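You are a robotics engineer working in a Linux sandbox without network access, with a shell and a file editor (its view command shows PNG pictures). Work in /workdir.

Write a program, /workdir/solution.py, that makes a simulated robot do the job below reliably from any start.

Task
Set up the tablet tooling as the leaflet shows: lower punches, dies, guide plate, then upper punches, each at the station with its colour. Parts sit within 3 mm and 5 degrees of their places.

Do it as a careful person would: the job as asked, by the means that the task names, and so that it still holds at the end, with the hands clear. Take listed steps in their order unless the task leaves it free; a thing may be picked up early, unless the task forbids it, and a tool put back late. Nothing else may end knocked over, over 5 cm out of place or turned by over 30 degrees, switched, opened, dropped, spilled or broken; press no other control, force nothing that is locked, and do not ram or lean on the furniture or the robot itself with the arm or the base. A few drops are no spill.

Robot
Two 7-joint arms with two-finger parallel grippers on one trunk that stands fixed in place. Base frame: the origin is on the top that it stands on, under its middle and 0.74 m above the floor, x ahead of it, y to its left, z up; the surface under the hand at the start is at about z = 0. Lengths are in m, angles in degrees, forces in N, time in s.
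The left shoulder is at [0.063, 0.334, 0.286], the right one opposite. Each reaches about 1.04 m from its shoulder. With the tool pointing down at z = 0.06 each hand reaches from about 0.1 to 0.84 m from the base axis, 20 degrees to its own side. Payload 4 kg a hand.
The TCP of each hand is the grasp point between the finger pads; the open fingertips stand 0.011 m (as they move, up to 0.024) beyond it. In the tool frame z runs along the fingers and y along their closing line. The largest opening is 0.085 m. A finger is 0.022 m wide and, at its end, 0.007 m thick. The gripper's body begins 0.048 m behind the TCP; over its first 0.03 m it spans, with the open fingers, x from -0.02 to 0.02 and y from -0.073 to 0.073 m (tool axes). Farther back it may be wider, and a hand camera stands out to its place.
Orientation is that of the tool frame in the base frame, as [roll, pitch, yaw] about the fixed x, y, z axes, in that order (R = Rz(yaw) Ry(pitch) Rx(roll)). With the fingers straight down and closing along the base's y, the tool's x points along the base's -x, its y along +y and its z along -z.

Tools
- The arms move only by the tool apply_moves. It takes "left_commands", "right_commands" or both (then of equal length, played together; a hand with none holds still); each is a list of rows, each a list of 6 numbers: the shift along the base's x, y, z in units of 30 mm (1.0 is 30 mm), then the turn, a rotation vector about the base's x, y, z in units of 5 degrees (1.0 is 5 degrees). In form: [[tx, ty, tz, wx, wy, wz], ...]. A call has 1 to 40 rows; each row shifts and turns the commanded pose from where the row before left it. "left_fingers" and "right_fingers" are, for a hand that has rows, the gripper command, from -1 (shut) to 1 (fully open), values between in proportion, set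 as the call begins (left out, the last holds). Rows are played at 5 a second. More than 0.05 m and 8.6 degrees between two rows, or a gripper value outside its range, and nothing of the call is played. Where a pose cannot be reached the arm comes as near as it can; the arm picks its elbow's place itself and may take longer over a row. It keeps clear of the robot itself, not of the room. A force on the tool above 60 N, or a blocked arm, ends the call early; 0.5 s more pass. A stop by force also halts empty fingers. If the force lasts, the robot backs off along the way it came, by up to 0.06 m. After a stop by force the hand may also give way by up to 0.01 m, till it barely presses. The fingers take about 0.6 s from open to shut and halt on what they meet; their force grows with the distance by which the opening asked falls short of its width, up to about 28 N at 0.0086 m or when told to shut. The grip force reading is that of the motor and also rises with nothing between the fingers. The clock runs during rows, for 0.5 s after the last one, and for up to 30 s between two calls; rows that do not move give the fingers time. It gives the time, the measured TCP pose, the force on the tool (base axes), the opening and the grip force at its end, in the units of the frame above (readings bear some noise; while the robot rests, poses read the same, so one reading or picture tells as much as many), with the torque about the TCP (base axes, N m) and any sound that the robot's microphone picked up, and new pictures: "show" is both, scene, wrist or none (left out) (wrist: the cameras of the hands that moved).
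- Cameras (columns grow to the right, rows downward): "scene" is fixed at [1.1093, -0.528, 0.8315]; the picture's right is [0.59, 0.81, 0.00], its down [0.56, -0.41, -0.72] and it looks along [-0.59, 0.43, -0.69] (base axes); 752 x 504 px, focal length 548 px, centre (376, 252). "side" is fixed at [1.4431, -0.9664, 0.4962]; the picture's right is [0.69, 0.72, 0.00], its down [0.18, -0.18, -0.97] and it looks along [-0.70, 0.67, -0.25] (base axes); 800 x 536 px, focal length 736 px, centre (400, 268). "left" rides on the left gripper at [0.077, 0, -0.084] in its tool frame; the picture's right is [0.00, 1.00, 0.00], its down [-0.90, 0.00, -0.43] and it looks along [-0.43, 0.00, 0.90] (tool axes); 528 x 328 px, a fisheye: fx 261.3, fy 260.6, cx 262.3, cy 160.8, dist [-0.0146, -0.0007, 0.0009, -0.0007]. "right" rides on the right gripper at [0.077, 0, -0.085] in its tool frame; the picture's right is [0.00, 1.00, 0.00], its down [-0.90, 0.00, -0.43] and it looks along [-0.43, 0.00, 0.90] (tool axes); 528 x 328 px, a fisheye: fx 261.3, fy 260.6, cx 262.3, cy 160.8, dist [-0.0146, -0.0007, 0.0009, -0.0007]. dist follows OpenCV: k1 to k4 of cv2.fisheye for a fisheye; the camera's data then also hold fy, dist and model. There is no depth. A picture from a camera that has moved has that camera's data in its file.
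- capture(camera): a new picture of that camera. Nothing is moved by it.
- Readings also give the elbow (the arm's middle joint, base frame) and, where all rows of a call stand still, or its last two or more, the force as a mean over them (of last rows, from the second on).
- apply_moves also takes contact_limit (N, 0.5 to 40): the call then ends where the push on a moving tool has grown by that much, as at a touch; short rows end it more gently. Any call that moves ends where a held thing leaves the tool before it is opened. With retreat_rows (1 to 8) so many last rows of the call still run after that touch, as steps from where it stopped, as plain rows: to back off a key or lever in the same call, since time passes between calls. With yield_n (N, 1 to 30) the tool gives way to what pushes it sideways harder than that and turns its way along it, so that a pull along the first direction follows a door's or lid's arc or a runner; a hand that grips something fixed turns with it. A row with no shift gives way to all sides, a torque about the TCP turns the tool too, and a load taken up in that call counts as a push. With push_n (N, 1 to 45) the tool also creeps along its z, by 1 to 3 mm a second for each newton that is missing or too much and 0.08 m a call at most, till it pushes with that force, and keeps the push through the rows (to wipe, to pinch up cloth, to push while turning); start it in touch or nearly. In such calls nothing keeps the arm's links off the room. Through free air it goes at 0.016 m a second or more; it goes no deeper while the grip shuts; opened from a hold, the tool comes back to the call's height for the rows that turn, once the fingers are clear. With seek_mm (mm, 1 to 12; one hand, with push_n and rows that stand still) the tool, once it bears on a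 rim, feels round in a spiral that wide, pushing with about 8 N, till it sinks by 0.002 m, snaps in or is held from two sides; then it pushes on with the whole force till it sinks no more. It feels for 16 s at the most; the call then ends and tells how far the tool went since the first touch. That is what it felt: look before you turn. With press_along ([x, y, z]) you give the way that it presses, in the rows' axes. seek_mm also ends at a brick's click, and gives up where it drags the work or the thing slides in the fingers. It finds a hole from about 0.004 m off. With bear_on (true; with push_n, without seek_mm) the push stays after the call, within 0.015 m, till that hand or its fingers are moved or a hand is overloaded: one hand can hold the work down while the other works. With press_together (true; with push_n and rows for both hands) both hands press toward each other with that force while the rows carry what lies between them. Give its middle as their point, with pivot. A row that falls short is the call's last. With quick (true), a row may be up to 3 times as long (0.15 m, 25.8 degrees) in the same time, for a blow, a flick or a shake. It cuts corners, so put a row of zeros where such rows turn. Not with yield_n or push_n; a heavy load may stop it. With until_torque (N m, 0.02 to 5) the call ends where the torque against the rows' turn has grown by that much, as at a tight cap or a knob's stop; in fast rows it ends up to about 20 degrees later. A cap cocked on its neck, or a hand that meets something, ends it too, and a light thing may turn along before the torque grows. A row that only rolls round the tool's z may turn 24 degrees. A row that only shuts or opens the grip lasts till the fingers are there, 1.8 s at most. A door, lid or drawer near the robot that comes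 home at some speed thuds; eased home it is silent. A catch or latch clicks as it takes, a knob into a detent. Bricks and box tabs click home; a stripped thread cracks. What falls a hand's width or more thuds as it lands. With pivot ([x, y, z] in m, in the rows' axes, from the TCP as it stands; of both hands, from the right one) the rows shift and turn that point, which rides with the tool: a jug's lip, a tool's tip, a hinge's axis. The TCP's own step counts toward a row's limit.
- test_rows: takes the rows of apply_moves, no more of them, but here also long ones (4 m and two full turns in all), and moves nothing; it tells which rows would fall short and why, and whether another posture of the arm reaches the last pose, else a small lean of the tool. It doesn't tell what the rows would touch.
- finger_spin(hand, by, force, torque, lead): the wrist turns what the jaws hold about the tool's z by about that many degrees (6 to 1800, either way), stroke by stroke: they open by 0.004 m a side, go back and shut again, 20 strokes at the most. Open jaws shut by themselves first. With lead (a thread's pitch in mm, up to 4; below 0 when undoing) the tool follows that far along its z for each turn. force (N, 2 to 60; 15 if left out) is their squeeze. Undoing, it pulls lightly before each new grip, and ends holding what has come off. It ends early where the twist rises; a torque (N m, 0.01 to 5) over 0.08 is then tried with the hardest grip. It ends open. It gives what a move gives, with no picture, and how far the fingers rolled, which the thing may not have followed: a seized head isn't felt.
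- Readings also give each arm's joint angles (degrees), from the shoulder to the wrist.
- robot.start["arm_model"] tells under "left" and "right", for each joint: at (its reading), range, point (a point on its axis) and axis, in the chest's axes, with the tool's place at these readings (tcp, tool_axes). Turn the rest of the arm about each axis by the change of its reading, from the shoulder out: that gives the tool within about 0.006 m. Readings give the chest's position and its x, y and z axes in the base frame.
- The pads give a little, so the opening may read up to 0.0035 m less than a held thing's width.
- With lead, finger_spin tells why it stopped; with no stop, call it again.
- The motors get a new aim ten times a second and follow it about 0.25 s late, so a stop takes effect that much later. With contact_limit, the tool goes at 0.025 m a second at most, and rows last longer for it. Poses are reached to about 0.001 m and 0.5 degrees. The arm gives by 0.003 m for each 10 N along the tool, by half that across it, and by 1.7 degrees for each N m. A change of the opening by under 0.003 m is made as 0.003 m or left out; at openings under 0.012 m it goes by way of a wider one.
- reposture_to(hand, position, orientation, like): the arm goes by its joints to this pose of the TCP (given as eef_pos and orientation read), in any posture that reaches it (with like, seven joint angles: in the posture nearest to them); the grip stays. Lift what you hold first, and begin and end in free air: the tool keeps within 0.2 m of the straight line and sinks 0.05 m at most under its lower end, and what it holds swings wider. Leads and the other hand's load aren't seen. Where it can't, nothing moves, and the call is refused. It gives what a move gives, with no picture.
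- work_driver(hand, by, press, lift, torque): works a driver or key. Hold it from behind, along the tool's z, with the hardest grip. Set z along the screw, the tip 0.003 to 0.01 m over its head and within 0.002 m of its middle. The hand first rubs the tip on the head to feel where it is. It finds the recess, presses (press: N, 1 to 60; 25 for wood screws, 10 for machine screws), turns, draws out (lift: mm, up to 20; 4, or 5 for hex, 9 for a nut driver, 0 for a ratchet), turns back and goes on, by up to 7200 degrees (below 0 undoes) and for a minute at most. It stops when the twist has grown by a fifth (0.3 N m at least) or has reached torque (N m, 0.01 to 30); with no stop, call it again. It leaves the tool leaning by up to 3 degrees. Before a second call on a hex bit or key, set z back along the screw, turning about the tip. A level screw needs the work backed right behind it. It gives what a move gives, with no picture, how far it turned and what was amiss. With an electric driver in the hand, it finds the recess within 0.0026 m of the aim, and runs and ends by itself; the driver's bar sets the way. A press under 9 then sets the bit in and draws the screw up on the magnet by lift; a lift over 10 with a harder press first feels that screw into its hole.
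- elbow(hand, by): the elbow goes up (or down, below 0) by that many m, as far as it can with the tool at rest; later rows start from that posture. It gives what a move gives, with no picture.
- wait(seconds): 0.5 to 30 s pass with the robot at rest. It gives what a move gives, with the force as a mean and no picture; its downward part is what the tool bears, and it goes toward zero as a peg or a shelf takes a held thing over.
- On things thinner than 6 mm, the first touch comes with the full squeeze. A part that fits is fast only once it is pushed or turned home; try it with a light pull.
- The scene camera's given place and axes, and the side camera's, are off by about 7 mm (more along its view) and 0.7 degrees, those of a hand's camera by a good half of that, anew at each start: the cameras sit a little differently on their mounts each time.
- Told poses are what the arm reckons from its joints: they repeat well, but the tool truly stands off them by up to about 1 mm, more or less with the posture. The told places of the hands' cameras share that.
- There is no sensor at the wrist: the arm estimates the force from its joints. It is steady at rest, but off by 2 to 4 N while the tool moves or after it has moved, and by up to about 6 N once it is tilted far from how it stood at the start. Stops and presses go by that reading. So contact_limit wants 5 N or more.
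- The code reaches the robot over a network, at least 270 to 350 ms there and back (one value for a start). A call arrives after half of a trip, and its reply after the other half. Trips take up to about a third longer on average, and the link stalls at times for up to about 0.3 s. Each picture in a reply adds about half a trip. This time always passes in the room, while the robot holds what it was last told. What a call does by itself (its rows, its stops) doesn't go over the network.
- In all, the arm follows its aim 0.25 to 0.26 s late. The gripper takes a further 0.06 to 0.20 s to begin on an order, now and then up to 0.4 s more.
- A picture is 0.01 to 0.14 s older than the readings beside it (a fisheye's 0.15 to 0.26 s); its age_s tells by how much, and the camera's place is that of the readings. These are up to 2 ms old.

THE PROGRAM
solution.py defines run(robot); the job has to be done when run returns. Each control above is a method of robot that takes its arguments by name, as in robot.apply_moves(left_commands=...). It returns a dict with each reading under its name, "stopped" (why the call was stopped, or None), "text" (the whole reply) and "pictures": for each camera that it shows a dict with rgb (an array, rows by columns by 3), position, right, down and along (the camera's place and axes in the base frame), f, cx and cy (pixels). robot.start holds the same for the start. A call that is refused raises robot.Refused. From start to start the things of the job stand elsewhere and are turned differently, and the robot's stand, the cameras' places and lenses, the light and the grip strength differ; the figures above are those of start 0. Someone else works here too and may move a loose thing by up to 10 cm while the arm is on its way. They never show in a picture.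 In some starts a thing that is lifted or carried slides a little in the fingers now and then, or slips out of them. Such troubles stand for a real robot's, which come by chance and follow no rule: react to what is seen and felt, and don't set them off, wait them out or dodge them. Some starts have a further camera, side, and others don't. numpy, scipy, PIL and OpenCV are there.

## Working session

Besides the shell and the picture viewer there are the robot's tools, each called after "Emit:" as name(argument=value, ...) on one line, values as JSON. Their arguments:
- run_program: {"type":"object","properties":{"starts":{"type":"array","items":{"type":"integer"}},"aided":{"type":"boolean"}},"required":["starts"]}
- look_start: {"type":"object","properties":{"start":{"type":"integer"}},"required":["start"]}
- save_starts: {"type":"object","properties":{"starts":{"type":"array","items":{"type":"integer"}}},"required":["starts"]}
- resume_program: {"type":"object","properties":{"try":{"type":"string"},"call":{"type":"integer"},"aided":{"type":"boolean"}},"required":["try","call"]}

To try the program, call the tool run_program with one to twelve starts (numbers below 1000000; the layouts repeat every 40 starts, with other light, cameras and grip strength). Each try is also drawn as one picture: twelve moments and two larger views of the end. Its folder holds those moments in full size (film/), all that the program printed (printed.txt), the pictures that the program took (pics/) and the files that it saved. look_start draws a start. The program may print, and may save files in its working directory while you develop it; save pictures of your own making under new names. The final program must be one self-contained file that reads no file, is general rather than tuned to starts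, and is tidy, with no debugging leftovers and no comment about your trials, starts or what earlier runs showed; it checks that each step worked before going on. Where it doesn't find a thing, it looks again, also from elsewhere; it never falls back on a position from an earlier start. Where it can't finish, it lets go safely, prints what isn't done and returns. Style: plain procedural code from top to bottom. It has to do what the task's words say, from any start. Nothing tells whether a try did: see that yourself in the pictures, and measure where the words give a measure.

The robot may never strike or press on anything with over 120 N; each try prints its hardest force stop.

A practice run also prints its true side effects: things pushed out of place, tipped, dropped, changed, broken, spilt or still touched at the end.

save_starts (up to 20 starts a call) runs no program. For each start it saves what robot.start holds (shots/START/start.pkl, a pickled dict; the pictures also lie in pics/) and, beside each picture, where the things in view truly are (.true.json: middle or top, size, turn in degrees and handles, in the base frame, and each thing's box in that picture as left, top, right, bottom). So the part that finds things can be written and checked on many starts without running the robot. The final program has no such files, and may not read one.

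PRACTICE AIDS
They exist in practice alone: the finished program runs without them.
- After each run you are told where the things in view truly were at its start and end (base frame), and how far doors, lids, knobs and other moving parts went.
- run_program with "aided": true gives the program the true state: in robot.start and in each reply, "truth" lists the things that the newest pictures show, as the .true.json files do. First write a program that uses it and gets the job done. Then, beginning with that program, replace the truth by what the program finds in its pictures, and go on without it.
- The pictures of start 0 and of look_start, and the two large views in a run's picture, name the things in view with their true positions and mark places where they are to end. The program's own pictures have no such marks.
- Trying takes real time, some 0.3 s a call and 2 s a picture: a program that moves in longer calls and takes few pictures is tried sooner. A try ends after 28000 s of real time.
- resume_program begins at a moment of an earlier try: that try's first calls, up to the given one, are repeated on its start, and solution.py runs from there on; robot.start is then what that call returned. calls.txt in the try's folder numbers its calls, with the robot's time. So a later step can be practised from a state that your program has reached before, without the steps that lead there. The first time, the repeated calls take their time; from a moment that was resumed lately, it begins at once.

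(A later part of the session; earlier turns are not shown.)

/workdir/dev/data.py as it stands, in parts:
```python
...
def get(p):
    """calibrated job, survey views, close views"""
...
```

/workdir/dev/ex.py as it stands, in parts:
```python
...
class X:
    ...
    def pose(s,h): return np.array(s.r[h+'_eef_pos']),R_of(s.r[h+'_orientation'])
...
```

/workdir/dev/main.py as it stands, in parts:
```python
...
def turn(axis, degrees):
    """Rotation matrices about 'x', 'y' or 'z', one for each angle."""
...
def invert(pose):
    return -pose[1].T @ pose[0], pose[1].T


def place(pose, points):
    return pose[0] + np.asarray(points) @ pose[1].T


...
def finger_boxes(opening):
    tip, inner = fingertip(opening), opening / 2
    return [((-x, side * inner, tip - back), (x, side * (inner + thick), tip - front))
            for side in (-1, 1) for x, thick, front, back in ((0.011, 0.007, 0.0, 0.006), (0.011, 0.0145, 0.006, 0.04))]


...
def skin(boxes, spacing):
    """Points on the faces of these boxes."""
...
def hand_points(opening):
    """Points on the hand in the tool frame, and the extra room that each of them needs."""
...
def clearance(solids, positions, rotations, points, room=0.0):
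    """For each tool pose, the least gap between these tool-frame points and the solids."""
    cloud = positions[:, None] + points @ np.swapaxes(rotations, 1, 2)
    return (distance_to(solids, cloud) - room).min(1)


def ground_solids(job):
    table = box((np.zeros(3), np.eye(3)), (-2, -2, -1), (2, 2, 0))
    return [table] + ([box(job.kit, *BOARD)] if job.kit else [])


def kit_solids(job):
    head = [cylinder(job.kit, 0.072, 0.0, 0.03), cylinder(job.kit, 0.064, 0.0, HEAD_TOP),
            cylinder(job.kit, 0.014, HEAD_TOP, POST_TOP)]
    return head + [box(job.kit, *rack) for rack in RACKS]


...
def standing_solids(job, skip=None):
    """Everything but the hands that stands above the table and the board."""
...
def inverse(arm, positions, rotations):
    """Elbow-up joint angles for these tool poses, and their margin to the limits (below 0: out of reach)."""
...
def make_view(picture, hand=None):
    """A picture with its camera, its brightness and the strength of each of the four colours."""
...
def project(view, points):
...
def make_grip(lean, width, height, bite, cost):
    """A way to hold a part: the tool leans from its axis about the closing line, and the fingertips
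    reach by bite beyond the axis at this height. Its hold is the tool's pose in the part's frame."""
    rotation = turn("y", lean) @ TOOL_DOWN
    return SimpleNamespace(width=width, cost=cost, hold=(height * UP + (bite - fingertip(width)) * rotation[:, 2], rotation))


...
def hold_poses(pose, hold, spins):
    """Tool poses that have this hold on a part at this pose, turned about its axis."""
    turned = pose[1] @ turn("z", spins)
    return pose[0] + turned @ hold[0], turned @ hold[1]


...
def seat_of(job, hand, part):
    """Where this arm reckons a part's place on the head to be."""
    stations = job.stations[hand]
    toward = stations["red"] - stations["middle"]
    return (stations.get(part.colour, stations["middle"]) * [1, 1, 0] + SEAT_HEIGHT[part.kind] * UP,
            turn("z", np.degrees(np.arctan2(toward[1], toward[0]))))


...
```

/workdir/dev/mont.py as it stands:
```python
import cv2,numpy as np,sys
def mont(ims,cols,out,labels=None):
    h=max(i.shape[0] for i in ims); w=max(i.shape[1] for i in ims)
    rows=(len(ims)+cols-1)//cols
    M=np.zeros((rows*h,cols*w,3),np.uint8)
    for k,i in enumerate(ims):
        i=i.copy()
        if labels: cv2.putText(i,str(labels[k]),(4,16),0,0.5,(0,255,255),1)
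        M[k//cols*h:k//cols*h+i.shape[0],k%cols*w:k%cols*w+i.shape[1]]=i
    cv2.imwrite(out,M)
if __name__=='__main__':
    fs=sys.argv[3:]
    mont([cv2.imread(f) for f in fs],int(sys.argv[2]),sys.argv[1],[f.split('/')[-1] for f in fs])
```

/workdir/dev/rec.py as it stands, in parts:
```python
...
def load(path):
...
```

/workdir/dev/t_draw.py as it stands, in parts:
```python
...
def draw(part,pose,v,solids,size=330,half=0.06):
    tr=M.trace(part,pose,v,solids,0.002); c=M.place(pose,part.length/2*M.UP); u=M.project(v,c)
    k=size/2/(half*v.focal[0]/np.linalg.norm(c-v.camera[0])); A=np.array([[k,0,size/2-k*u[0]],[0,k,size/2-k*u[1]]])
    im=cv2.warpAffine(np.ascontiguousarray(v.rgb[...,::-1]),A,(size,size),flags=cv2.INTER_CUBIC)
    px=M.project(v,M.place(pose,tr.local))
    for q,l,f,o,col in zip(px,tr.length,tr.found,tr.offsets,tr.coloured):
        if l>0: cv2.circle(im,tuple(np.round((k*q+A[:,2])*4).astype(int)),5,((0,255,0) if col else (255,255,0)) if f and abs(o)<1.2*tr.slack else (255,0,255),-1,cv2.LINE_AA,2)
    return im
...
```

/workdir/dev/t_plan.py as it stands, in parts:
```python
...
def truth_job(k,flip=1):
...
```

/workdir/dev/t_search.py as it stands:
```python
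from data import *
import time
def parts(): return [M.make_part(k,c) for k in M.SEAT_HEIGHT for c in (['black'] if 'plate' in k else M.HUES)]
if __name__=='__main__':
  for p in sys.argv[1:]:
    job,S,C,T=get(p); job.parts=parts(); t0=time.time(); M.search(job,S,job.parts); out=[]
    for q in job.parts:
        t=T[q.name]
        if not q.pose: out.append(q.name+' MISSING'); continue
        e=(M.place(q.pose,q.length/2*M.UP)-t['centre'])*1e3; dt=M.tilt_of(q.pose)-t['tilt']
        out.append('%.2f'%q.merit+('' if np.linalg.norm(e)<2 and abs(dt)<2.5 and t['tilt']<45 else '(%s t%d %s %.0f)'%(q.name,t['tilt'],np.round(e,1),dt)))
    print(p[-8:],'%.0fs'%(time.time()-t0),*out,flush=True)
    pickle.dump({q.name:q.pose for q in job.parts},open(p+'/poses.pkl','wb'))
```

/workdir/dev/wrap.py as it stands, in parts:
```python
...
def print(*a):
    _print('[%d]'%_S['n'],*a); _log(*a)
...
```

View /workdir/runs/009_start0/film.png

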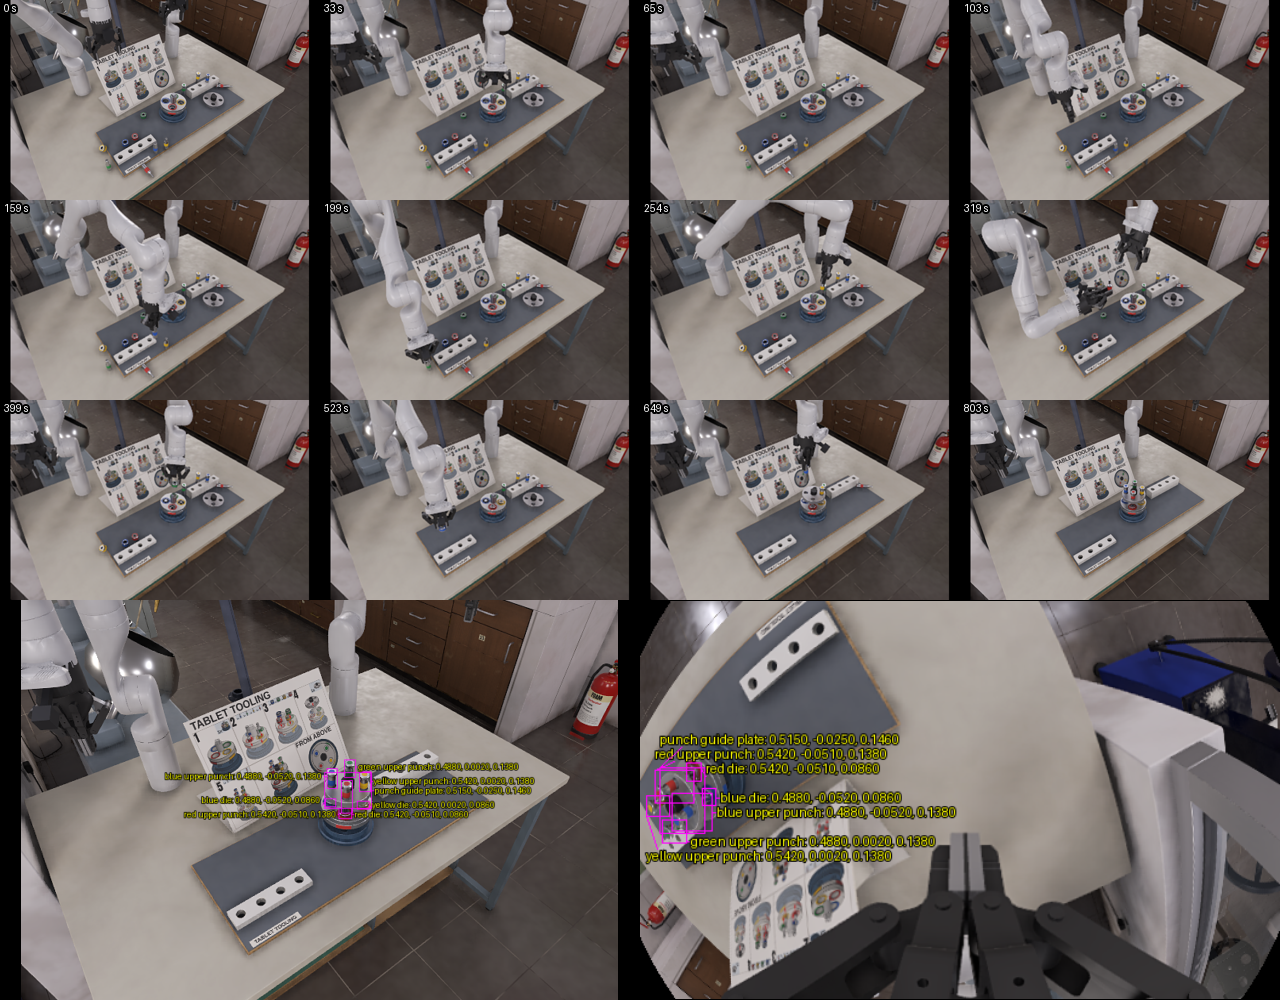

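```bash
cd /workdir
grep -n -E "yellow die|lower punch (in hand|lowered)|REFUSED|moved$" runs/009_start12/log.txt | cut -c1-200; cat dev/t_plan.py dev/t_ho.py; cat runs/009_start12/calls.txt | head -60
```

```text
5:[57 t=165]     blue lower punch in hand m=0.74 at [536.9  97.  187.6] tilt 1.7 moved [-0.7 -1.6 -2.5] ERR [-1.1 -1.  -2.4] tilt 0 (57)
6:[60 t=172]     blue lower punch lowered, short -0.5 drop 13.1 F [-1.4, -2.9, 0.1]  at [537.4  97.2  68.6] tilt 0.5 moved [0. 0. 0.] ERR [  -0.6   -0.8 -121.4] tilt 0 (57)
12:[80 t=223]     yellow lower punch in hand m=0.71 at [589.9 150.1 187.5] tilt 2.3 moved [-1.7 -1.3 -2.8] ERR [-2.1 -1.9 -2.5] tilt 0 (80)
13:[83 t=230]     yellow lower punch lowered, short -0.4 drop 13.6 F [-0.4, -0.9, 0.6]  at [590.8 150.8  69.2] tilt 0.3 moved [0. 0. 0.] ERR [  -1.2   -1.2 -120.8] tilt 0 (80)
19:[104 t=272]     green lower punch in hand m=0.76 at [538.3 152.  189.6] tilt 0.2 moved [ 0.   0.2 -0.3] ERR [-0.7  0.  -0.4] tilt 1 (104)
20:[107 t=279]     green lower punch lowered, short -0.7 drop 15.2 F [0.0, 0.0, -1.7]  at [537.9 151.5  70.5] tilt 0.2 moved [0. 0. 0.] ERR [  -1.1   -0.5 -119.5] tilt 1 (104)
26:[127 t=317]     red lower punch in hand m=0.71 at [592.   95.8 183.2] tilt 1.6 moved [ 0.5 -1.9 -6.5] ERR [ 0.  -2.2 -6.8] tilt 0 (127)
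27:[130 t=324]     red lower punch lowered, short 1.1 drop 9.7 F [-1.0, -1.7, 2.3]  at [592.4  97.   66.8] tilt 0.1 moved [0. 0. 0.] ERR [   0.4   -1.  -123.2] tilt 0 (127)
50:[208 t=466]     yellow die locate m=0.70 at [ 524.1 -314.3   11. ] tilt 0.0 moved [ 0.4  0.3 -0.1] ERR [ 0.1 -0.3  0. ] tilt 0 (208)
51:[208 t=466]     yellow die plan seat right 2.9  at [ 524.1 -314.3   11. ] tilt 0.0 moved [0. 0. 0.] ERR [ 0.1 -0.3  0. ] tilt 0 (208)
52:[212 t=476]     yellow die last look 0.00 m=0.32 at [ 524.1 -314.3   11. ] tilt 0.0 moved [0. 0. 0.] ERR [ 67.1 -19.3   0. ] tilt 0 (212)
53:[212 t=476] yellow die: it has moved
54:[223 t=505]     yellow die locate m=0.71 at [ 456.5 -295.5   11. ] tilt 0.0 moved [-0.2 -0.8  0. ] ERR [-0.5 -0.5 -0. ] tilt 0 (223)
55:[223 t=505]     yellow die plan seat left 2.5  at [ 456.5 -295.5   11. ] tilt 0.0 moved [0. 0. 0.] ERR [-0.5 -0.5 -0. ] tilt 0 (223)
56:[227 t=515]     yellow die last look 0.71 m=0.72 at [ 456.7 -295.6   11. ] tilt 0.0 moved [ 0.2 -0.2 -0. ] ERR [-0.3 -0.6 -0. ] tilt 0 (227)
57:[230 t=521]     yellow die grip 29.5 of 30.0  at [ 456.7 -295.6   11. ] tilt 0.0 moved [0. 0. 0.] ERR [-0.3 -0.6 -0. ] tilt 0 (227)
58:[235 t=532]     yellow die in hand m=0.69 at [591.5 151.4 165. ] tilt 1.2 moved [ 0.  -0.2 -1. ] ERR [-0.5 -0.6 -1. ] tilt 0 (235)
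59:[238 t=537]     yellow die lowered, short -0.1 drop 3.7 F [0.3, 0.2, 0.6]  at [592.1 151.4  89.7] tilt 0.1 moved [0. 0. 0.] ERR [  0.1  -0.6 -76.3] tilt 0 (235)
60:[243 t=546]     yellow die felt True -0.2  at [591.7 151.5  86. ] tilt 0.0 moved [0. 0. 0.] ERR [ -0.3  -0.5 -80. ] tilt 0 (235)
from data import *
from t_search import parts
import json,time
def truth_job(k,flip=1):
    st=pickle.load(open(f'../shots/{k}/start.pkl','rb'))
    class Rb: start=st
    job=M.new_job(Rb); T={}
    for f in glob.glob(f'../shots/{k}/pics/*.true.json'):
        j=json.load(open(f)); j=j if isinstance(j,list) else j['things']
        for t in j: T[t['name'].replace('punch guide','guide')]=t
    h=T['tooling head']; mid=np.r_[h['centre'][:2],.089]; job.kit=(mid*[1,1,0],M.turn('z',h['yaw']-90))
    for hand in M.HANDS: job.stations[hand]=dict(zip(['red','yellow','green','blue'],M.station_centres(mid,h['yaw']-135)),middle=mid)
    job.parts=parts()
    for q in job.parts:
        t=T.get(q.name)
        if not t: continue
        c=np.array(t['centre'])
        if t['tilt']<1: q.pose=(np.r_[c[:2],t['foot_top_z'][0]],M.turn('z',t['yaw']+45)); continue
        best=None
        for az in ([t['yaw']+90,t['yaw']-90] if t['tilt']>60 else range(0,360,10)):
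            R=M.turn('z',az)@M.turn('y',t['tilt']); pose=(c-R[:,2]*q.length/2,R)
            g=np.sort(M.distance_to(M.ground_solids(job)+M.kit_solids(job),M.place(pose,M.part_points(q))))[:20].mean()
            if best is None or g>best[0]: best=(g,pose)
        q.pose=best[1]
    return job
if __name__=='__main__':
  for k in map(int,sys.argv[1:]):
    job=truth_job(k); t0=time.time(); out=[]
    for kind in M.SEAT_HEIGHT:
        while todo:=[q for q in job.parts if q.kind==kind and not q.seated and q.pose]:
            plans=[M.plan_for(job,q) for q in todo]; i=np.argmin([p.cost if p else 99 for p in plans]); q,p=todo[i],plans[i]
            if not p: out.append(q.name+' NONE')
            else:
                R=q.pose[1]@p.hold[1]; c=p.cost%10 if p.purpose!='seat' else p.cost
                if c>3 or p.purpose!='seat': out.append('%s%s:%s %s %.1f t%.0f h%.0f r%.0f'%(q.colour[0],kind[0],p.purpose,p.hand[0],c,np.degrees(np.arccos(-R[2,2])),M.place(p.hold,M.fingertip(p.width)*M.UP)[2]*1e3,(p.opening-p.width)*1e3))
            q.seated=True; q.pose=M.seat_of(job,'left',q)
    print(k,'%.0fs'%(time.time()-t0),' | '.join(out),flush=True)
from t_plan import *
for k in map(int,sys.argv[1:]):
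    job=truth_job(k); out=[]
    for kind in M.SEAT_HEIGHT:
        while todo:=[q for q in job.parts if q.kind==kind and not q.seated and q.pose]:
            q=min(todo,key=lambda q:M.tilt_of(q.pose))
            if M.tilt_of(q.pose)>50:
                p=M.plan_for(job,q); t0=time.time()
                if not p: out.append(q.name+' NONE')
                else:
                    job.in_hand[p.hand]=M.invert(p.hold); job.grip_width[p.hand]=p.width
                    tool=next(M.choose_handover(job,q,p.hand),None) if p.purpose=='pass' else M.choose_rest(job,q,p.hand,False)
                    out.append('%s%s %s %s %.1f h%.0f '%(q.colour[0],kind[0],p.purpose,p.hand[0],p.cost%10,M.place(p.hold,M.fingertip(p.width)*M.UP)[2]*1e3)+('%s z%s x%s %.0fs'%(tool[0],tool[1][:,2].round(1),tool[1][2,0].round(1),time.time()-t0) if tool else 'NO HO'))
            q.seated=True; q.pose=M.seat_of(job,'left',q)
    print(k,' | '.join(out),flush=True)
1 8.9 s reposture_to
2 17.2 s reposture_to
3 24.1 s reposture_to
4 24.5 s capture
5 28.3 s reposture_to
6 28.6 s capture
7 33.4 s reposture_to
8 33.7 s capture
9 37.9 s reposture_to
10 38.2 s capture
11 42.7 s reposture_to
12 43.0 s capture
13 47.0 s reposture_to
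14 47.4 s capture
15 51.1 s reposture_to
16 51.5 s capture
17 54.3 s reposture_to
18 54.6 s capture
19 58.5 s reposture_to
20 58.9 s capture
21 61.9 s reposture_to
22 62.3 s capture
23 67.6 s reposture_to
24 74.8 s reposture_to
25 75.2 s capture
26 79.5 s reposture_to
27 79.9 s capture
28 84.4 s reposture_to
29 84.7 s capture
30 89.2 s reposture_to
31 89.6 s capture
32 93.7 s reposture_to
33 94.1 s capture
34 98.4 s reposture_to
35 98.7 s capture
36 101.8 s reposture_to
37 102.1 s capture
38 104.8 s reposture_to
39 105.2 s capture
40 107.9 s reposture_to
41 108.3 s capture
42 111.8 s reposture_to
43 112.1 s capture
44 116.8 s reposture_to
45 145.3 s reposture_to
46 145.7 s capture
47 148.3 s apply_moves
48 150.1 s reposture_to
49 151.6 s apply_moves
50 152.0 s capture
51 153.5 s apply_moves
52 155.8 s apply_moves
53 157.8 s apply_moves
54 159.3 s apply_moves
55 161.3 s apply_moves
56 165.3 s reposture_to
57 165.6 s capture
58 167.2 s apply_moves
59 168.9 s apply_moves
60 172.5 s apply_moves
```

```bash
cd /workdir/dev && python3 - <<'E'
import json,glob
f=glob.glob('../shots/1/pics/*.true.json'); print(f)
j=json.load(open(f[0])); j=j if isinstance(j,list) else j['things']
print([t for t in j if 'red upper' in t['name']])
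E
cat data.py t_draw.py showrec.py rec.py
```

```text
['../shots/1/pics/000_side.true.json', '../shots/1/pics/000_scene.true.json', '../shots/1/pics/000_right.true.json', '../shots/1/pics/000_left.true.json']
[{'name': 'red upper punch', 'centre': [0.435, 0.448, 0.02], 'size': [0.025, 0.025, 0.095], 'yaw': -18.0, 'tilt': 87, 'foot_top_z': [0.005, 0.034]}]
import os; os.environ['OMP_NUM_THREADS']=os.environ['OPENBLAS_NUM_THREADS']='1'
import sys; sys.path.insert(0,'/workdir/dev')
from rec import *; import main as M
import glob,os
np.set_printoptions(precision=2,suppress=True,linewidth=170)
def loose(t): return ('punch' in t['name'] or 'die' in t['name']) and 'basket' not in t['name']
def get(p):
    """calibrated job, survey views, close views"""
    R=load(p); job,V=views_of(M,R)
    hands=[v.hand for v in V]; i=hands.index('right'); j=hands.index('left',i) if 'left' in hands[i:] else len(V)
    S=V[:j]; cache=p+'/cal.pkl'
    if os.path.exists(cache): C=pickle.load(open(cache,'rb'))
    else:
        C={}
        for h in M.HANDS:
            W=[v for v in S if v.hand==h]; f=M.spot_head(W[:5]); C[h]=M.calibrate(W,*f)+(f[2],)
        pickle.dump(C,open(cache,'wb'))
    for v in V: v.camera=M.compose(v.told,C[v.hand][0])
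    for h in M.HANDS:
        job.mount[h]=C[h][0]; job.stations[h]=dict(zip(C[h][4],M.station_centres(C[h][1],C[h][2])),middle=C[h][1])
    job.kit=M.orient_kit(S,C['right'][1],C['right'][2])
    T={t['name']:t for t in R[0][2]['truth']}
    for v in S:
        for t in v.truth: T.setdefault(t['name'],t)
    return job,S,V[j:],{n.replace('punch guide','guide'):t for n,t in T.items() if loose(t)}
from data import *
from mont import mont
def draw(part,pose,v,solids,size=330,half=0.06):
    tr=M.trace(part,pose,v,solids,0.002); c=M.place(pose,part.length/2*M.UP); u=M.project(v,c)
    k=size/2/(half*v.focal[0]/np.linalg.norm(c-v.camera[0])); A=np.array([[k,0,size/2-k*u[0]],[0,k,size/2-k*u[1]]])
    im=cv2.warpAffine(np.ascontiguousarray(v.rgb[...,::-1]),A,(size,size),flags=cv2.INTER_CUBIC)
    px=M.project(v,M.place(pose,tr.local))
    for q,l,f,o,col in zip(px,tr.length,tr.found,tr.offsets,tr.coloured):
        if l>0: cv2.circle(im,tuple(np.round((k*q+A[:,2])*4).astype(int)),5,((0,255,0) if col else (255,255,0)) if f and abs(o)<1.2*tr.slack else (255,0,255),-1,cv2.LINE_AA,2)
    return im
if __name__=='__main__':
    job,S,C,T=get(sys.argv[1]); solids=M.kit_solids(job); ims=[]
    for n,t in T.items():
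        if not any(a in n for a in sys.argv[2:]): continue
        kind=n if 'plate' in n else n.split(' ',1)[1]; part=M.make_part(kind,'black' if 'plate' in n else n.split()[0])
        c=np.array(t['centre']); hand='left' if ('upper' in n or 'plate' in n) else 'right'
        W=M.views_of(c,[v for v in C if v.hand==hand],2)+M.views_of(c,[v for v in S if v.hand==hand],4)
        if 'plate' in n: pose,sh=M.fit_part(part,(c-0.019*M.UP,M.turn('z',t['yaw']+45)),W,solids,(.005,)*3+(5,)*3)
        else:
            spots=M.colour_spots(job,S,part.colour); s=min(spots,key=lambda s:np.linalg.norm(s-c)); m,pose,sh=M.match_part(job,part,s,W,solids)
        print(n,np.array(sh),(M.place(pose,part.length/2*M.UP)-c)*1e3,M.tilt_of(pose),t['tilt'])
        ims+=[draw(part,pose,v,solids,half=0.035 if kind=='die' else 0.065) for v in W]+[ims[-1]*0]*(6-len(W)) if len(W)<6 else [draw(part,pose,v,solids,half=0.035 if kind=='die' else 0.065) for v in W]
    mont(ims,6,'../v/s.png')
import sys; sys.path.insert(0,'/workdir/dev')
from rec import *; from mont import mont
R=load(sys.argv[1]); ims=[];lab=[]
for i,(n,kw,r) in enumerate(R):
    if n=='capture': ims.append(r['pictures'][kw['camera']]['rgb'][...,::-1]); lab.append('%d %s'%(i,kw['camera']))
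a=int(sys.argv[3]) if len(sys.argv)>3 else 0; b=int(sys.argv[4]) if len(sys.argv)>4 else len(ims)
mont(ims[a:b],3 if b-a<=12 else 4,sys.argv[2],lab[a:b]); print(len(ims))
import pickle,cv2,numpy as np
def load(path):
    out=[]
    with open(path+'/rec.pkl','rb') as f:
        while True:
            try: name,kw,r=pickle.load(f)
            except EOFError: break
            if isinstance(r,dict) and r.get('pictures'):
                for c,p in r['pictures'].items(): p['rgb']=cv2.imdecode(p['rgb'],1)
            out.append((name,kw,r))
    return out
def views_of(M,R):
    """rebuild job + views from a recording"""
    class Rb: start=R[0][2]
    job=M.new_job(Rb); V=[]
    for i,(n,kw,r) in enumerate(R):
        if not isinstance(r,dict): continue
        if n=='capture' and kw['camera'] in M.HANDS:
            h=kw['camera']
            class Rc:
                capture=staticmethod(lambda camera: r)
            job.robot=Rc
            v=M.photograph(job,h); v.idx=i; v.rgb=r['pictures'][h]['rgb']; v.truth=r.get('truth'); v.tool=M.tool_pose(job,h); v.width=job.reading[h+'_width']; V.append(v)
        elif 'left_eef_pos' in r: job.reading=r
    return job,V
```

```bash
cd /workdir/dev && cat > crop.py <<'E'
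from data import *
from mont import mont
import json
ims=[];lab=[]
for a in sys.argv[1:]:
    k,name=(a.split(':')+['red upper'])[:2]
    st=pickle.load(open(f'../shots/{k}/start.pkl','rb')); T={}
    for f in glob.glob(f'../shots/{k}/pics/*.true.json'):
        j=json.load(open(f)); j=j if isinstance(j,list) else j['things']
        for t in j: T[t['name']]=t
    t=[t for n,t in T.items() if name in n][0]; c=np.array(t['centre'])
    for cam in ('scene','left'):
        p=st['pictures'][cam]; v=M.make_view(p); u=M.project(v,c); size=300
        kk=size/2/(0.11*v.focal[0]/np.linalg.norm(c-v.camera[0])); A=np.array([[kk,0,size/2-kk*u[0]],[0,kk,size/2-kk*u[1]]])
        ims.append(cv2.warpAffine(np.ascontiguousarray(p['rgb'][...,::-1]),A,(size,size),flags=cv2.INTER_CUBIC)); lab.append('%s %s y%.0f t%d'%(k,cam,t['yaw'],t['tilt']))
mont(ims,6,'../v/s.png',lab)
E
python3 crop.py 1 18 21 23 29 33 34 36 37 7 11 27
```

```text
(no output)
```

View /workdir/v/s.png

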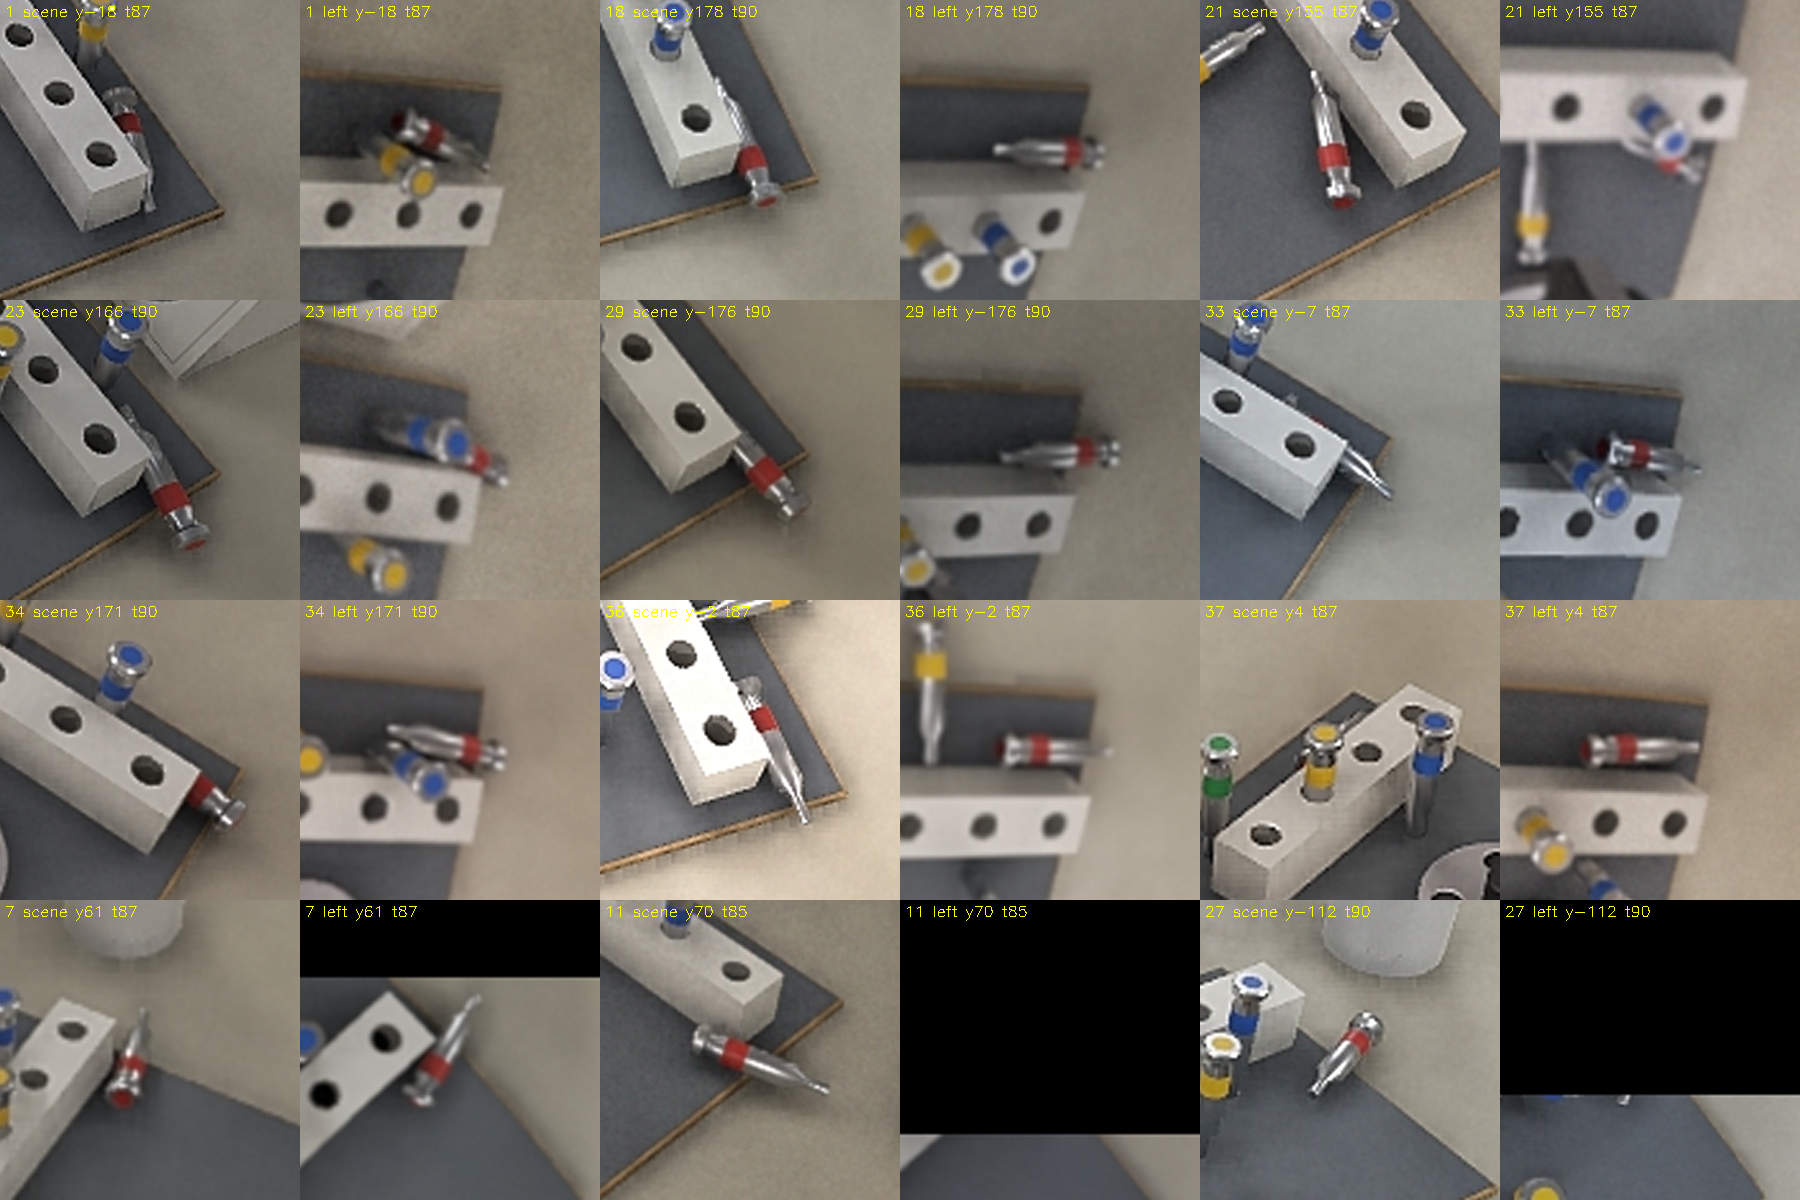

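```bash
cd /workdir/dev && sed -i "s/\[t\['yaw'\]+90,t\['yaw'\]-90\]/[t['yaw']-90]/" t_plan.py && (python3 t_ho.py $(seq 0 19) > /tmp/a.txt & python3 t_ho.py $(seq 20 39) > /tmp/b.txt; wait; cat /tmp/a.txt /tmp/b.txt)
```

```text
0 rl pass r 0.3 h18 [0.52 0.14 0.24] z[ 0.  1. -0.] x1.0 1s | ru pass l 0.2 h47 [0.38 0.02 0.22] z[-0. -1. -0.] x-1.0 0s
1 red upper punch NONE
2 ru pass l 0.7 h47 [0.45 0.02 0.27] z[ 0.2 -1.  -0. ] x-1.0 0s
3 ru pass l 1.7 h47 [0.58 0.18 0.22] z[ 0.3 -0.9 -0. ] x-1.0 0s
4 ru pass l 4.3 h62 [0.58 0.18 0.23] z[ 0.3 -0.9 -0. ] x-1.0 0s
5 ru pass l 0.2 h47 [0.45 0.02 0.27] z[ 0.2 -1.  -0. ] x-1.0 0s
6 ru pass l 0.6 h47 [0.58 0.18 0.22] z[ 0.3 -0.9 -0. ] x-1.0 0s
7 ru pass r 3.9 h6 [ 0.59 -0.1   0.18] z[-0.2  1.  -0.2] x1.0 0s
8 ru pass l 0.7 h47 [0.51 0.1  0.22] z[ 0.3 -0.9 -0. ] x-1.0 0s
9 gl pass r 1.6 h17 [ 0.45 -0.02  0.19] z[ 0.2  1.  -0.2] x-1.0 0s | bl pass r 1.7 h17 [ 0.45 -0.02  0.19] z[ 0.2  1.  -0.2] x-1.0 0s | ru pass l 0.2 h47 [ 0.59 -0.06  0.27] z[-0.2 -1.  -0. ] x1.0 0s
10 ru pass l 1.8 h47 [0.59 0.18 0.22] z[ 0.2 -1.  -0. ] x1.0 0s
11 ru pass r 6.5 h6 [ 0.59 -0.1   0.19] z[ 0.   0.9 -0.5] x0.9 0s
12 
13 ru pass l 0.2 h47 [0.45 0.02 0.27] z[ 0.2 -1.  -0. ] x-1.0 0s
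14 
15 ru pass l 0.2 h47 [0.58 0.18 0.22] z[ 0.3 -0.9 -0. ] x-1.0 0s
16 
17 ru pass l 1.7 h47 [ 0.59 -0.06  0.27] z[ 0.2 -1.  -0. ] x1.0 0s
18 ru shift l 1.3 h96 [0.6  0.22 0.04] z[ 0.  0. -1.] x0.0 1s
19 ru pass l 0.2 h47 [0.59 0.18 0.22] z[ 0.2 -1.  -0. ] x1.0 0s
20 bl pass r 1.6 h19 [ 0.59 -0.1   0.18] z[0.  1.  0.2] x1.0 0s | ru pass l 1.2 h47 [ 0.59 -0.06  0.27] z[-0.2 -1.  -0. ] x1.0 0s
21 ru pass l 1.9 h62 NO HO | yu pass l 0.2 h47 [0.59 0.02 0.27] z[-0.2 -1.  -0. ] x1.0 0s
22 yl pass r 1.7 h19 [ 0.59 -0.02  0.18] z[0.  1.  0.2] x1.0 0s | ru pass l 2.2 h47 [0.59 0.02 0.27] z[-0.2 -1.  -0. ] x1.0 0s
23 rl pass r 1.6 h17 [ 0.45 -0.1   0.19] z[ 0.2  1.  -0.2] x-1.0 0s | gl pass r 0.3 h18 [ 0.59 -0.18  0.19] z[ 0.  1. -0.] x1.0 0s | ru pass l 8.7 h62 NO HO
24 gl pass r 0.4 h18 [ 0.58 -0.1   0.19] z[ 0.3  0.9 -0. ] x-1.0 0s | ru pass l 0.4 h47 [0.45 0.02 0.27] z[ 0.2 -1.  -0. ] x-1.0 0s
25 gl pass r 0.3 h18 [ 0.58 -0.1   0.19] z[ 0.3  0.9 -0. ] x-1.0 0s | ru pass l 0.3 h47 [0.58 0.1  0.22] z[ 0.3 -0.9 -0. ] x-1.0 0s
26 ru pass l 0.3 h47 [0.45 0.02 0.27] z[ 0.2 -1.  -0. ] x-1.0 0s
27 ru pass l 5.4 h30 [0.44 0.18 0.19] z[ 0.3 -0.9  0.2] x-1.0 0s
28 ru pass l 0.2 h47 [0.58 0.18 0.22] z[ 0.3 -0.9 -0. ] x-1.0 0s
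29 gl pass r 0.4 h18 [ 0.51 -0.02  0.19] z[ 0.3  0.9 -0. ] x-1.0 0s | ru pass l 4.0 h61 NO HO
30 ru pass l 2.6 h7 [0.59 0.02 0.23] z[-0. -1. -0.] x-1.0 0s
31 bl pass r 1.6 h19 [ 0.59 -0.18  0.18] z[0.2 1.  0.2] x1.0 0s
32 yl pass r 1.7 h19 [ 0.59 -0.1   0.18] z[0.  1.  0.2] x1.0 0s | ru pass l 0.2 h47 [ 0.59 -0.06  0.27] z[-0.2 -1.  -0. ] x1.0 0s
33 gl pass r 0.3 h18 [ 0.51 -0.1   0.19] z[ 0.3  0.9 -0. ] x-1.0 0s | ru pass l 2.3 h7 [0.38 0.02 0.23] z[-0. -1. -0.] x-1.0 0s
34 ru shift l 2.4 h90 [0.61 0.13 0.04] z[ 0.2 -0.2 -1. ] x0.2 0s
35 ru pass l 1.1 h38 [0.38 0.02 0.26] z[-0. -1. -0.] x-1.0 0s
36 ru pass l 3.8 h7 [0.45 0.18 0.23] z[-0. -1. -0.] x-1.0 0s | yu pass l 6.0 h47 [0.45 0.18 0.21] z[-0.2 -1.   0.2] x1.0 0s
37 ru pass l 1.0 h7 [0.45 0.18 0.22] z[-0.2 -1.   0.2] x-1.0 0s
38 
39 
```

```bash
cd /workdir/dev && cat > t_dbg.py <<'E'
from t_plan import *
import itertools
k=int(sys.argv[1]); job=truth_job(k); q=[p for p in job.parts if p.name=='red upper punch'][0]
for p in job.parts:
    if p is not q: p.seated=True; p.pose=M.seat_of(job,'left',p)
inv=M.invert(job.kit); print(job.kit[0],'tip',M.place(inv,q.pose[0])*1e3,'head',M.place(inv,M.place(q.pose,q.length*M.UP))*1e3)
solids=M.standing_solids(job,q); out=[]
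for h,lean,bite,side,room in itertools.product((-0.003,0.001,.007,.03,.047,.062,.072,.091,.096,.099),(0,14,-14,28,-28,42,-42,55,-55),(.007,.004,.001),(-1,1),(.008,)):
    w=2*max(r for r,f,t in q.bulk if f-.011<h<t+.011); g=M.make_grip(side*90+lean,w,h,bite-0.00015*abs(lean),0)
    S=np.arange(0,360,5); P=M.hold_poses(q.pose,g.hold,S); ok=P[1][:,2,2]<-.5; P=P[0][ok],P[1][ok]
    pts,rm=M.hand_points(w+room); gr=M.clearance(M.ground_solids(job),*P,np.vstack([pts[rm<.005],M.skin(M.finger_boxes(w),.006)])); gap=M.clearance(solids,*P,pts,rm)
    for hand in M.HANDS:
        mg=M.inverse(job.arms[hand],*P)[1]
        for i in np.flatnonzero((gr>.0012)&(mg>0)): out.append((round(gap[i]*1e3,1),hand,h,side*90+lean,bite,round(np.degrees(np.arcsin(P[1][i,2,1]))),round(gr[i]*1e3,1),round(mg[i])))
out.sort(reverse=True); seen=set()
for o in out:
    if (o[2],o[3]%180) not in seen and o[0]>-1: seen.add((o[2],o[3]%180)); print(o)
E
for k in 1 23; do python3 t_dbg.py $k | head -40; done
```

```text
[0.52 0.12 0.  ] tip [-65.34 368.11  17.51] head [-94.66 277.89  22.49]
(np.float64(9.0), 'left', -0.003, -145, 0.001, 15, np.float64(3.7), 14)
(np.float64(8.6), 'left', -0.003, 145, 0.001, -10, np.float64(3.8), 1)
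(np.float64(6.7), 'left', -0.003, 132, 0.001, -35, np.float64(1.7), 7)
(np.float64(6.7), 'left', -0.003, -132, 0.001, 35, np.float64(1.7), 34)
(np.float64(5.2), 'left', 0.001, -145, 0.001, 15, np.float64(1.3), 15)
(np.float64(4.8), 'left', 0.001, 145, 0.001, -10, np.float64(1.9), 1)
(np.float64(2.5), 'left', 0.099, -104, 0.001, 15, np.float64(6.1), 15)
(np.float64(1.7), 'left', 0.099, -118, 0.001, 15, np.float64(5.3), 30)
(np.float64(1.7), 'left', -0.003, -118, 0.001, 25, np.float64(2.2), 42)
(np.float64(1.6), 'left', 0.099, 104, 0.001, -10, np.float64(8.1), 1)
(np.float64(1.6), 'left', 0.096, -104, 0.001, 15, np.float64(5.9), 15)
(np.float64(1.5), 'left', 0.099, 90, 0.001, -5, np.float64(10.4), 4)
(np.float64(1.4), 'left', 0.001, -132, 0.001, 20, np.float64(1.3), 34)
(np.float64(0.7), 'right', 0.091, -62, 0.001, 5, np.float64(9.8), 23)
(np.float64(0.7), 'left', 0.096, 104, 0.001, -10, np.float64(7.9), 1)
(np.float64(0.7), 'left', 0.096, -118, 0.001, 20, np.float64(3.2), 28)
(np.float64(0.7), 'left', 0.091, 62, 0.001, -5, np.float64(9.8), 6)
(np.float64(0.5), 'left', 0.096, 90, 0.001, -5, np.float64(10.3), 4)
(np.float64(0.2), 'left', -0.003, 118, 0.001, -5, np.float64(5.7), 7)
(np.float64(0.1), 'left', 0.091, -104, 0.001, 15, np.float64(5.7), 15)
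(np.float64(0.1), 'left', 0.001, 132, 0.001, -5, np.float64(3.8), 5)
(np.float64(-0.5), 'right', 0.096, -62, 0.001, 5, np.float64(10.1), 22)
(np.float64(-0.8), 'right', 0.072, -62, 0.001, 10, np.float64(7.4), 20)
(np.float64(-0.8), 'left', 0.091, 104, 0.001, -10, np.float64(7.7), 1)
(np.float64(-0.8), 'left', 0.072, 62, 0.001, -10, np.float64(7.4), 2)
[0.56 0.03 0.  ] tip [-87.49 316.91  18.  ] head [-64.51 409.09  18.  ]
(np.float64(992.0), 'left', 0.099, 48, 0.007, 25, np.float64(1.4), 45)
(np.float64(992.0), 'left', 0.099, 35, 0.007, 20, np.float64(2.5), 26)
(np.float64(992.0), 'left', 0.099, -35, 0.007, 20, np.float64(2.5), 5)
(np.float64(992.0), 'left', 0.096, 48, 0.001, 35, np.float64(1.5), 45)
(np.float64(992.0), 'left', 0.096, 35, 0.007, 20, np.float64(2.5), 27)
(np.float64(992.0), 'left', 0.096, -35, 0.007, 20, np.float64(2.5), 5)
(np.float64(46.9), 'left', 0.099, -48, 0.001, -35, np.float64(1.5), 8)
(np.float64(44.0), 'left', 0.096, -48, 0.001, -35, np.float64(1.5), 8)
(np.float64(42.8), 'left', 0.099, 62, 0.001, 35, np.float64(3.1), 32)
(np.float64(42.8), 'left', 0.099, -62, 0.001, -35, np.float64(3.1), 17)
(np.float64(42.6), 'left', 0.091, 35, 0.001, 25, np.float64(3.9), 28)
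(np.float64(41.3), 'left', 0.091, -35, 0.001, -10, np.float64(9.5), 4)
(np.float64(40.3), 'left', 0.099, 76, 0.001, 40, np.float64(1.8), 16)
(np.float64(39.9), 'left', 0.096, 62, 0.001, 35, np.float64(3.1), 32)
(np.float64(39.9), 'left', 0.096, -62, 0.001, -35, np.float64(3.1), 18)
(np.float64(39.6), 'left', 0.099, -76, 0.001, -30, np.float64(5.4), 15)
(np.float64(39.1), 'left', 0.091, 48, 0.001, 35, np.float64(1.5), 45)
(np.float64(39.1), 'left', 0.091, -48, 0.001, -35, np.float64(1.5), 8)
(np.float64(37.4), 'left', 0.096, 76, 0.001, 40, np.float64(1.8), 15)
(np.float64(36.7), 'left', 0.096, -76, 0.001, -30, np.float64(5.4), 15)
(np.float64(35.1), 'left', 0.091, 62, 0.001, 35, np.float64(3.1), 31)
(np.float64(35.1), 'left', 0.091, -62, 0.001, -35, np.float64(3.1), 18)
(np.float64(32.6), 'left', 0.091, 76, 0.001, 40, np.float64(1.8), 15)
(np.float64(31.9), 'left', 0.091, -76, 0.001, -30, np.float64(5.4), 15)
(np.float64(30.3), 'left', 0.099, 90, 0.001, 30, np.float64(5.9), 5)
(np.float64(27.7), 'left', 0.096, 90, 0.001, 30, np.float64(5.9), 5)
(np.float64(24.6), 'left', 0.072, 35, 0.001, 25, np.float64(5.0), 30)
(np.float64(23.5), 'left', 0.091, 90, 0.001, 30, np.float64(5.9), 6)
(np.float64(23.4), 'left', 0.072, -35, 0.001, -10, np.float64(9.9), 3)
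(np.float64(21.1), 'left', 0.072, 48, 0.001, 35, np.float64(2.9), 43)
(np.float64(21.1), 'left', 0.072, -48, 0.001, -35, np.float64(2.9), 10)
(np.float64(17.5), 'left', 0.072, 62, 0.001, 40, np.float64(2.4), 26)
(np.float64(17.5), 'left', 0.072, -62, 0.001, -40, np.float64(2.4), 26)
(np.float64(14.9), 'left', 0.062, 35, 0.001, 25, np.float64(5.0), 31)
(np.float64(14.2), 'left', 0.072, 76, 0.001, 35, np.float64(1.6), 14)
(np.float64(14.2), 'left', 0.072, -76, 0.001, -35, np.float64(1.6), 14)
(np.float64(13.7), 'left', 0.062, -35, 0.001, -10, np.float64(8.6), 3)
(np.float64(11.5), 'left', 0.062, 48, 0.001, 35, np.float64(2.9), 41)
(np.float64(11.5), 'left', 0.062, -48, 0.001, -35, np.float64(2.9), 11)
```

```bash
cd /workdir/dev && cat > t_inhand.py <<'E'
from data import *
from t_draw import draw
from mont import mont
import re
def cases(run):
    job,S,C,T=get(run); L=open(run+'/log.txt').read().split('\n'); out=[]
    for l in L:
        m=re.match(r'\[(\d+) t=\d+\]\s+(.*?) in hand m=\S+ at \[(.*?)\] tilt \S+ moved \[(.*?)\]',l)
        if not m: continue
        v=[v for v in C if v.idx==int(m[1])][0]; q=[p for p in job.parts if p.name==m[2]][0]
        c=(np.array(m[3].split(),float)-np.array(m[4].split(),float))/1e3
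        t=[t for t in v.truth if t['name'].replace('punch guide','guide')==q.name][0]
        out.append((job,v,q,(c-q.length/2*M.UP,M.turn('z',t['yaw']+45)),t))
    return out
if __name__=='__main__':
    ims=[]
    for run in sys.argv[1:]:
        for job,v,q,pose,t in cases(run):
            if 'lower' in q.name or len(ims)%6: ims.append(draw(q,pose,v,M.kit_solids(job),size=300,half=0.035))
    mont(ims[:18],6,'../v/s.png')
E
python3 t_inhand.py ../runs/009_start12 ../runs/009_start0
```

```text
Traceback (most recent call last):
  File "/workdir/dev/t_inhand.py", line 18, in <module>
    for job,v,q,pose,t in cases(run):
                          ~~~~~^^^^^
  File "/workdir/dev/t_inhand.py", line 10, in cases
    v=[v for v in C if v.idx==int(m[1])][0]; q=[p for p in job.parts if p.name==m[2]][0]
      ~~~~~~~~~~~~~~~~~~~~~~~~~~~~~~~~~~^^^
IndexError: list index out of range
```

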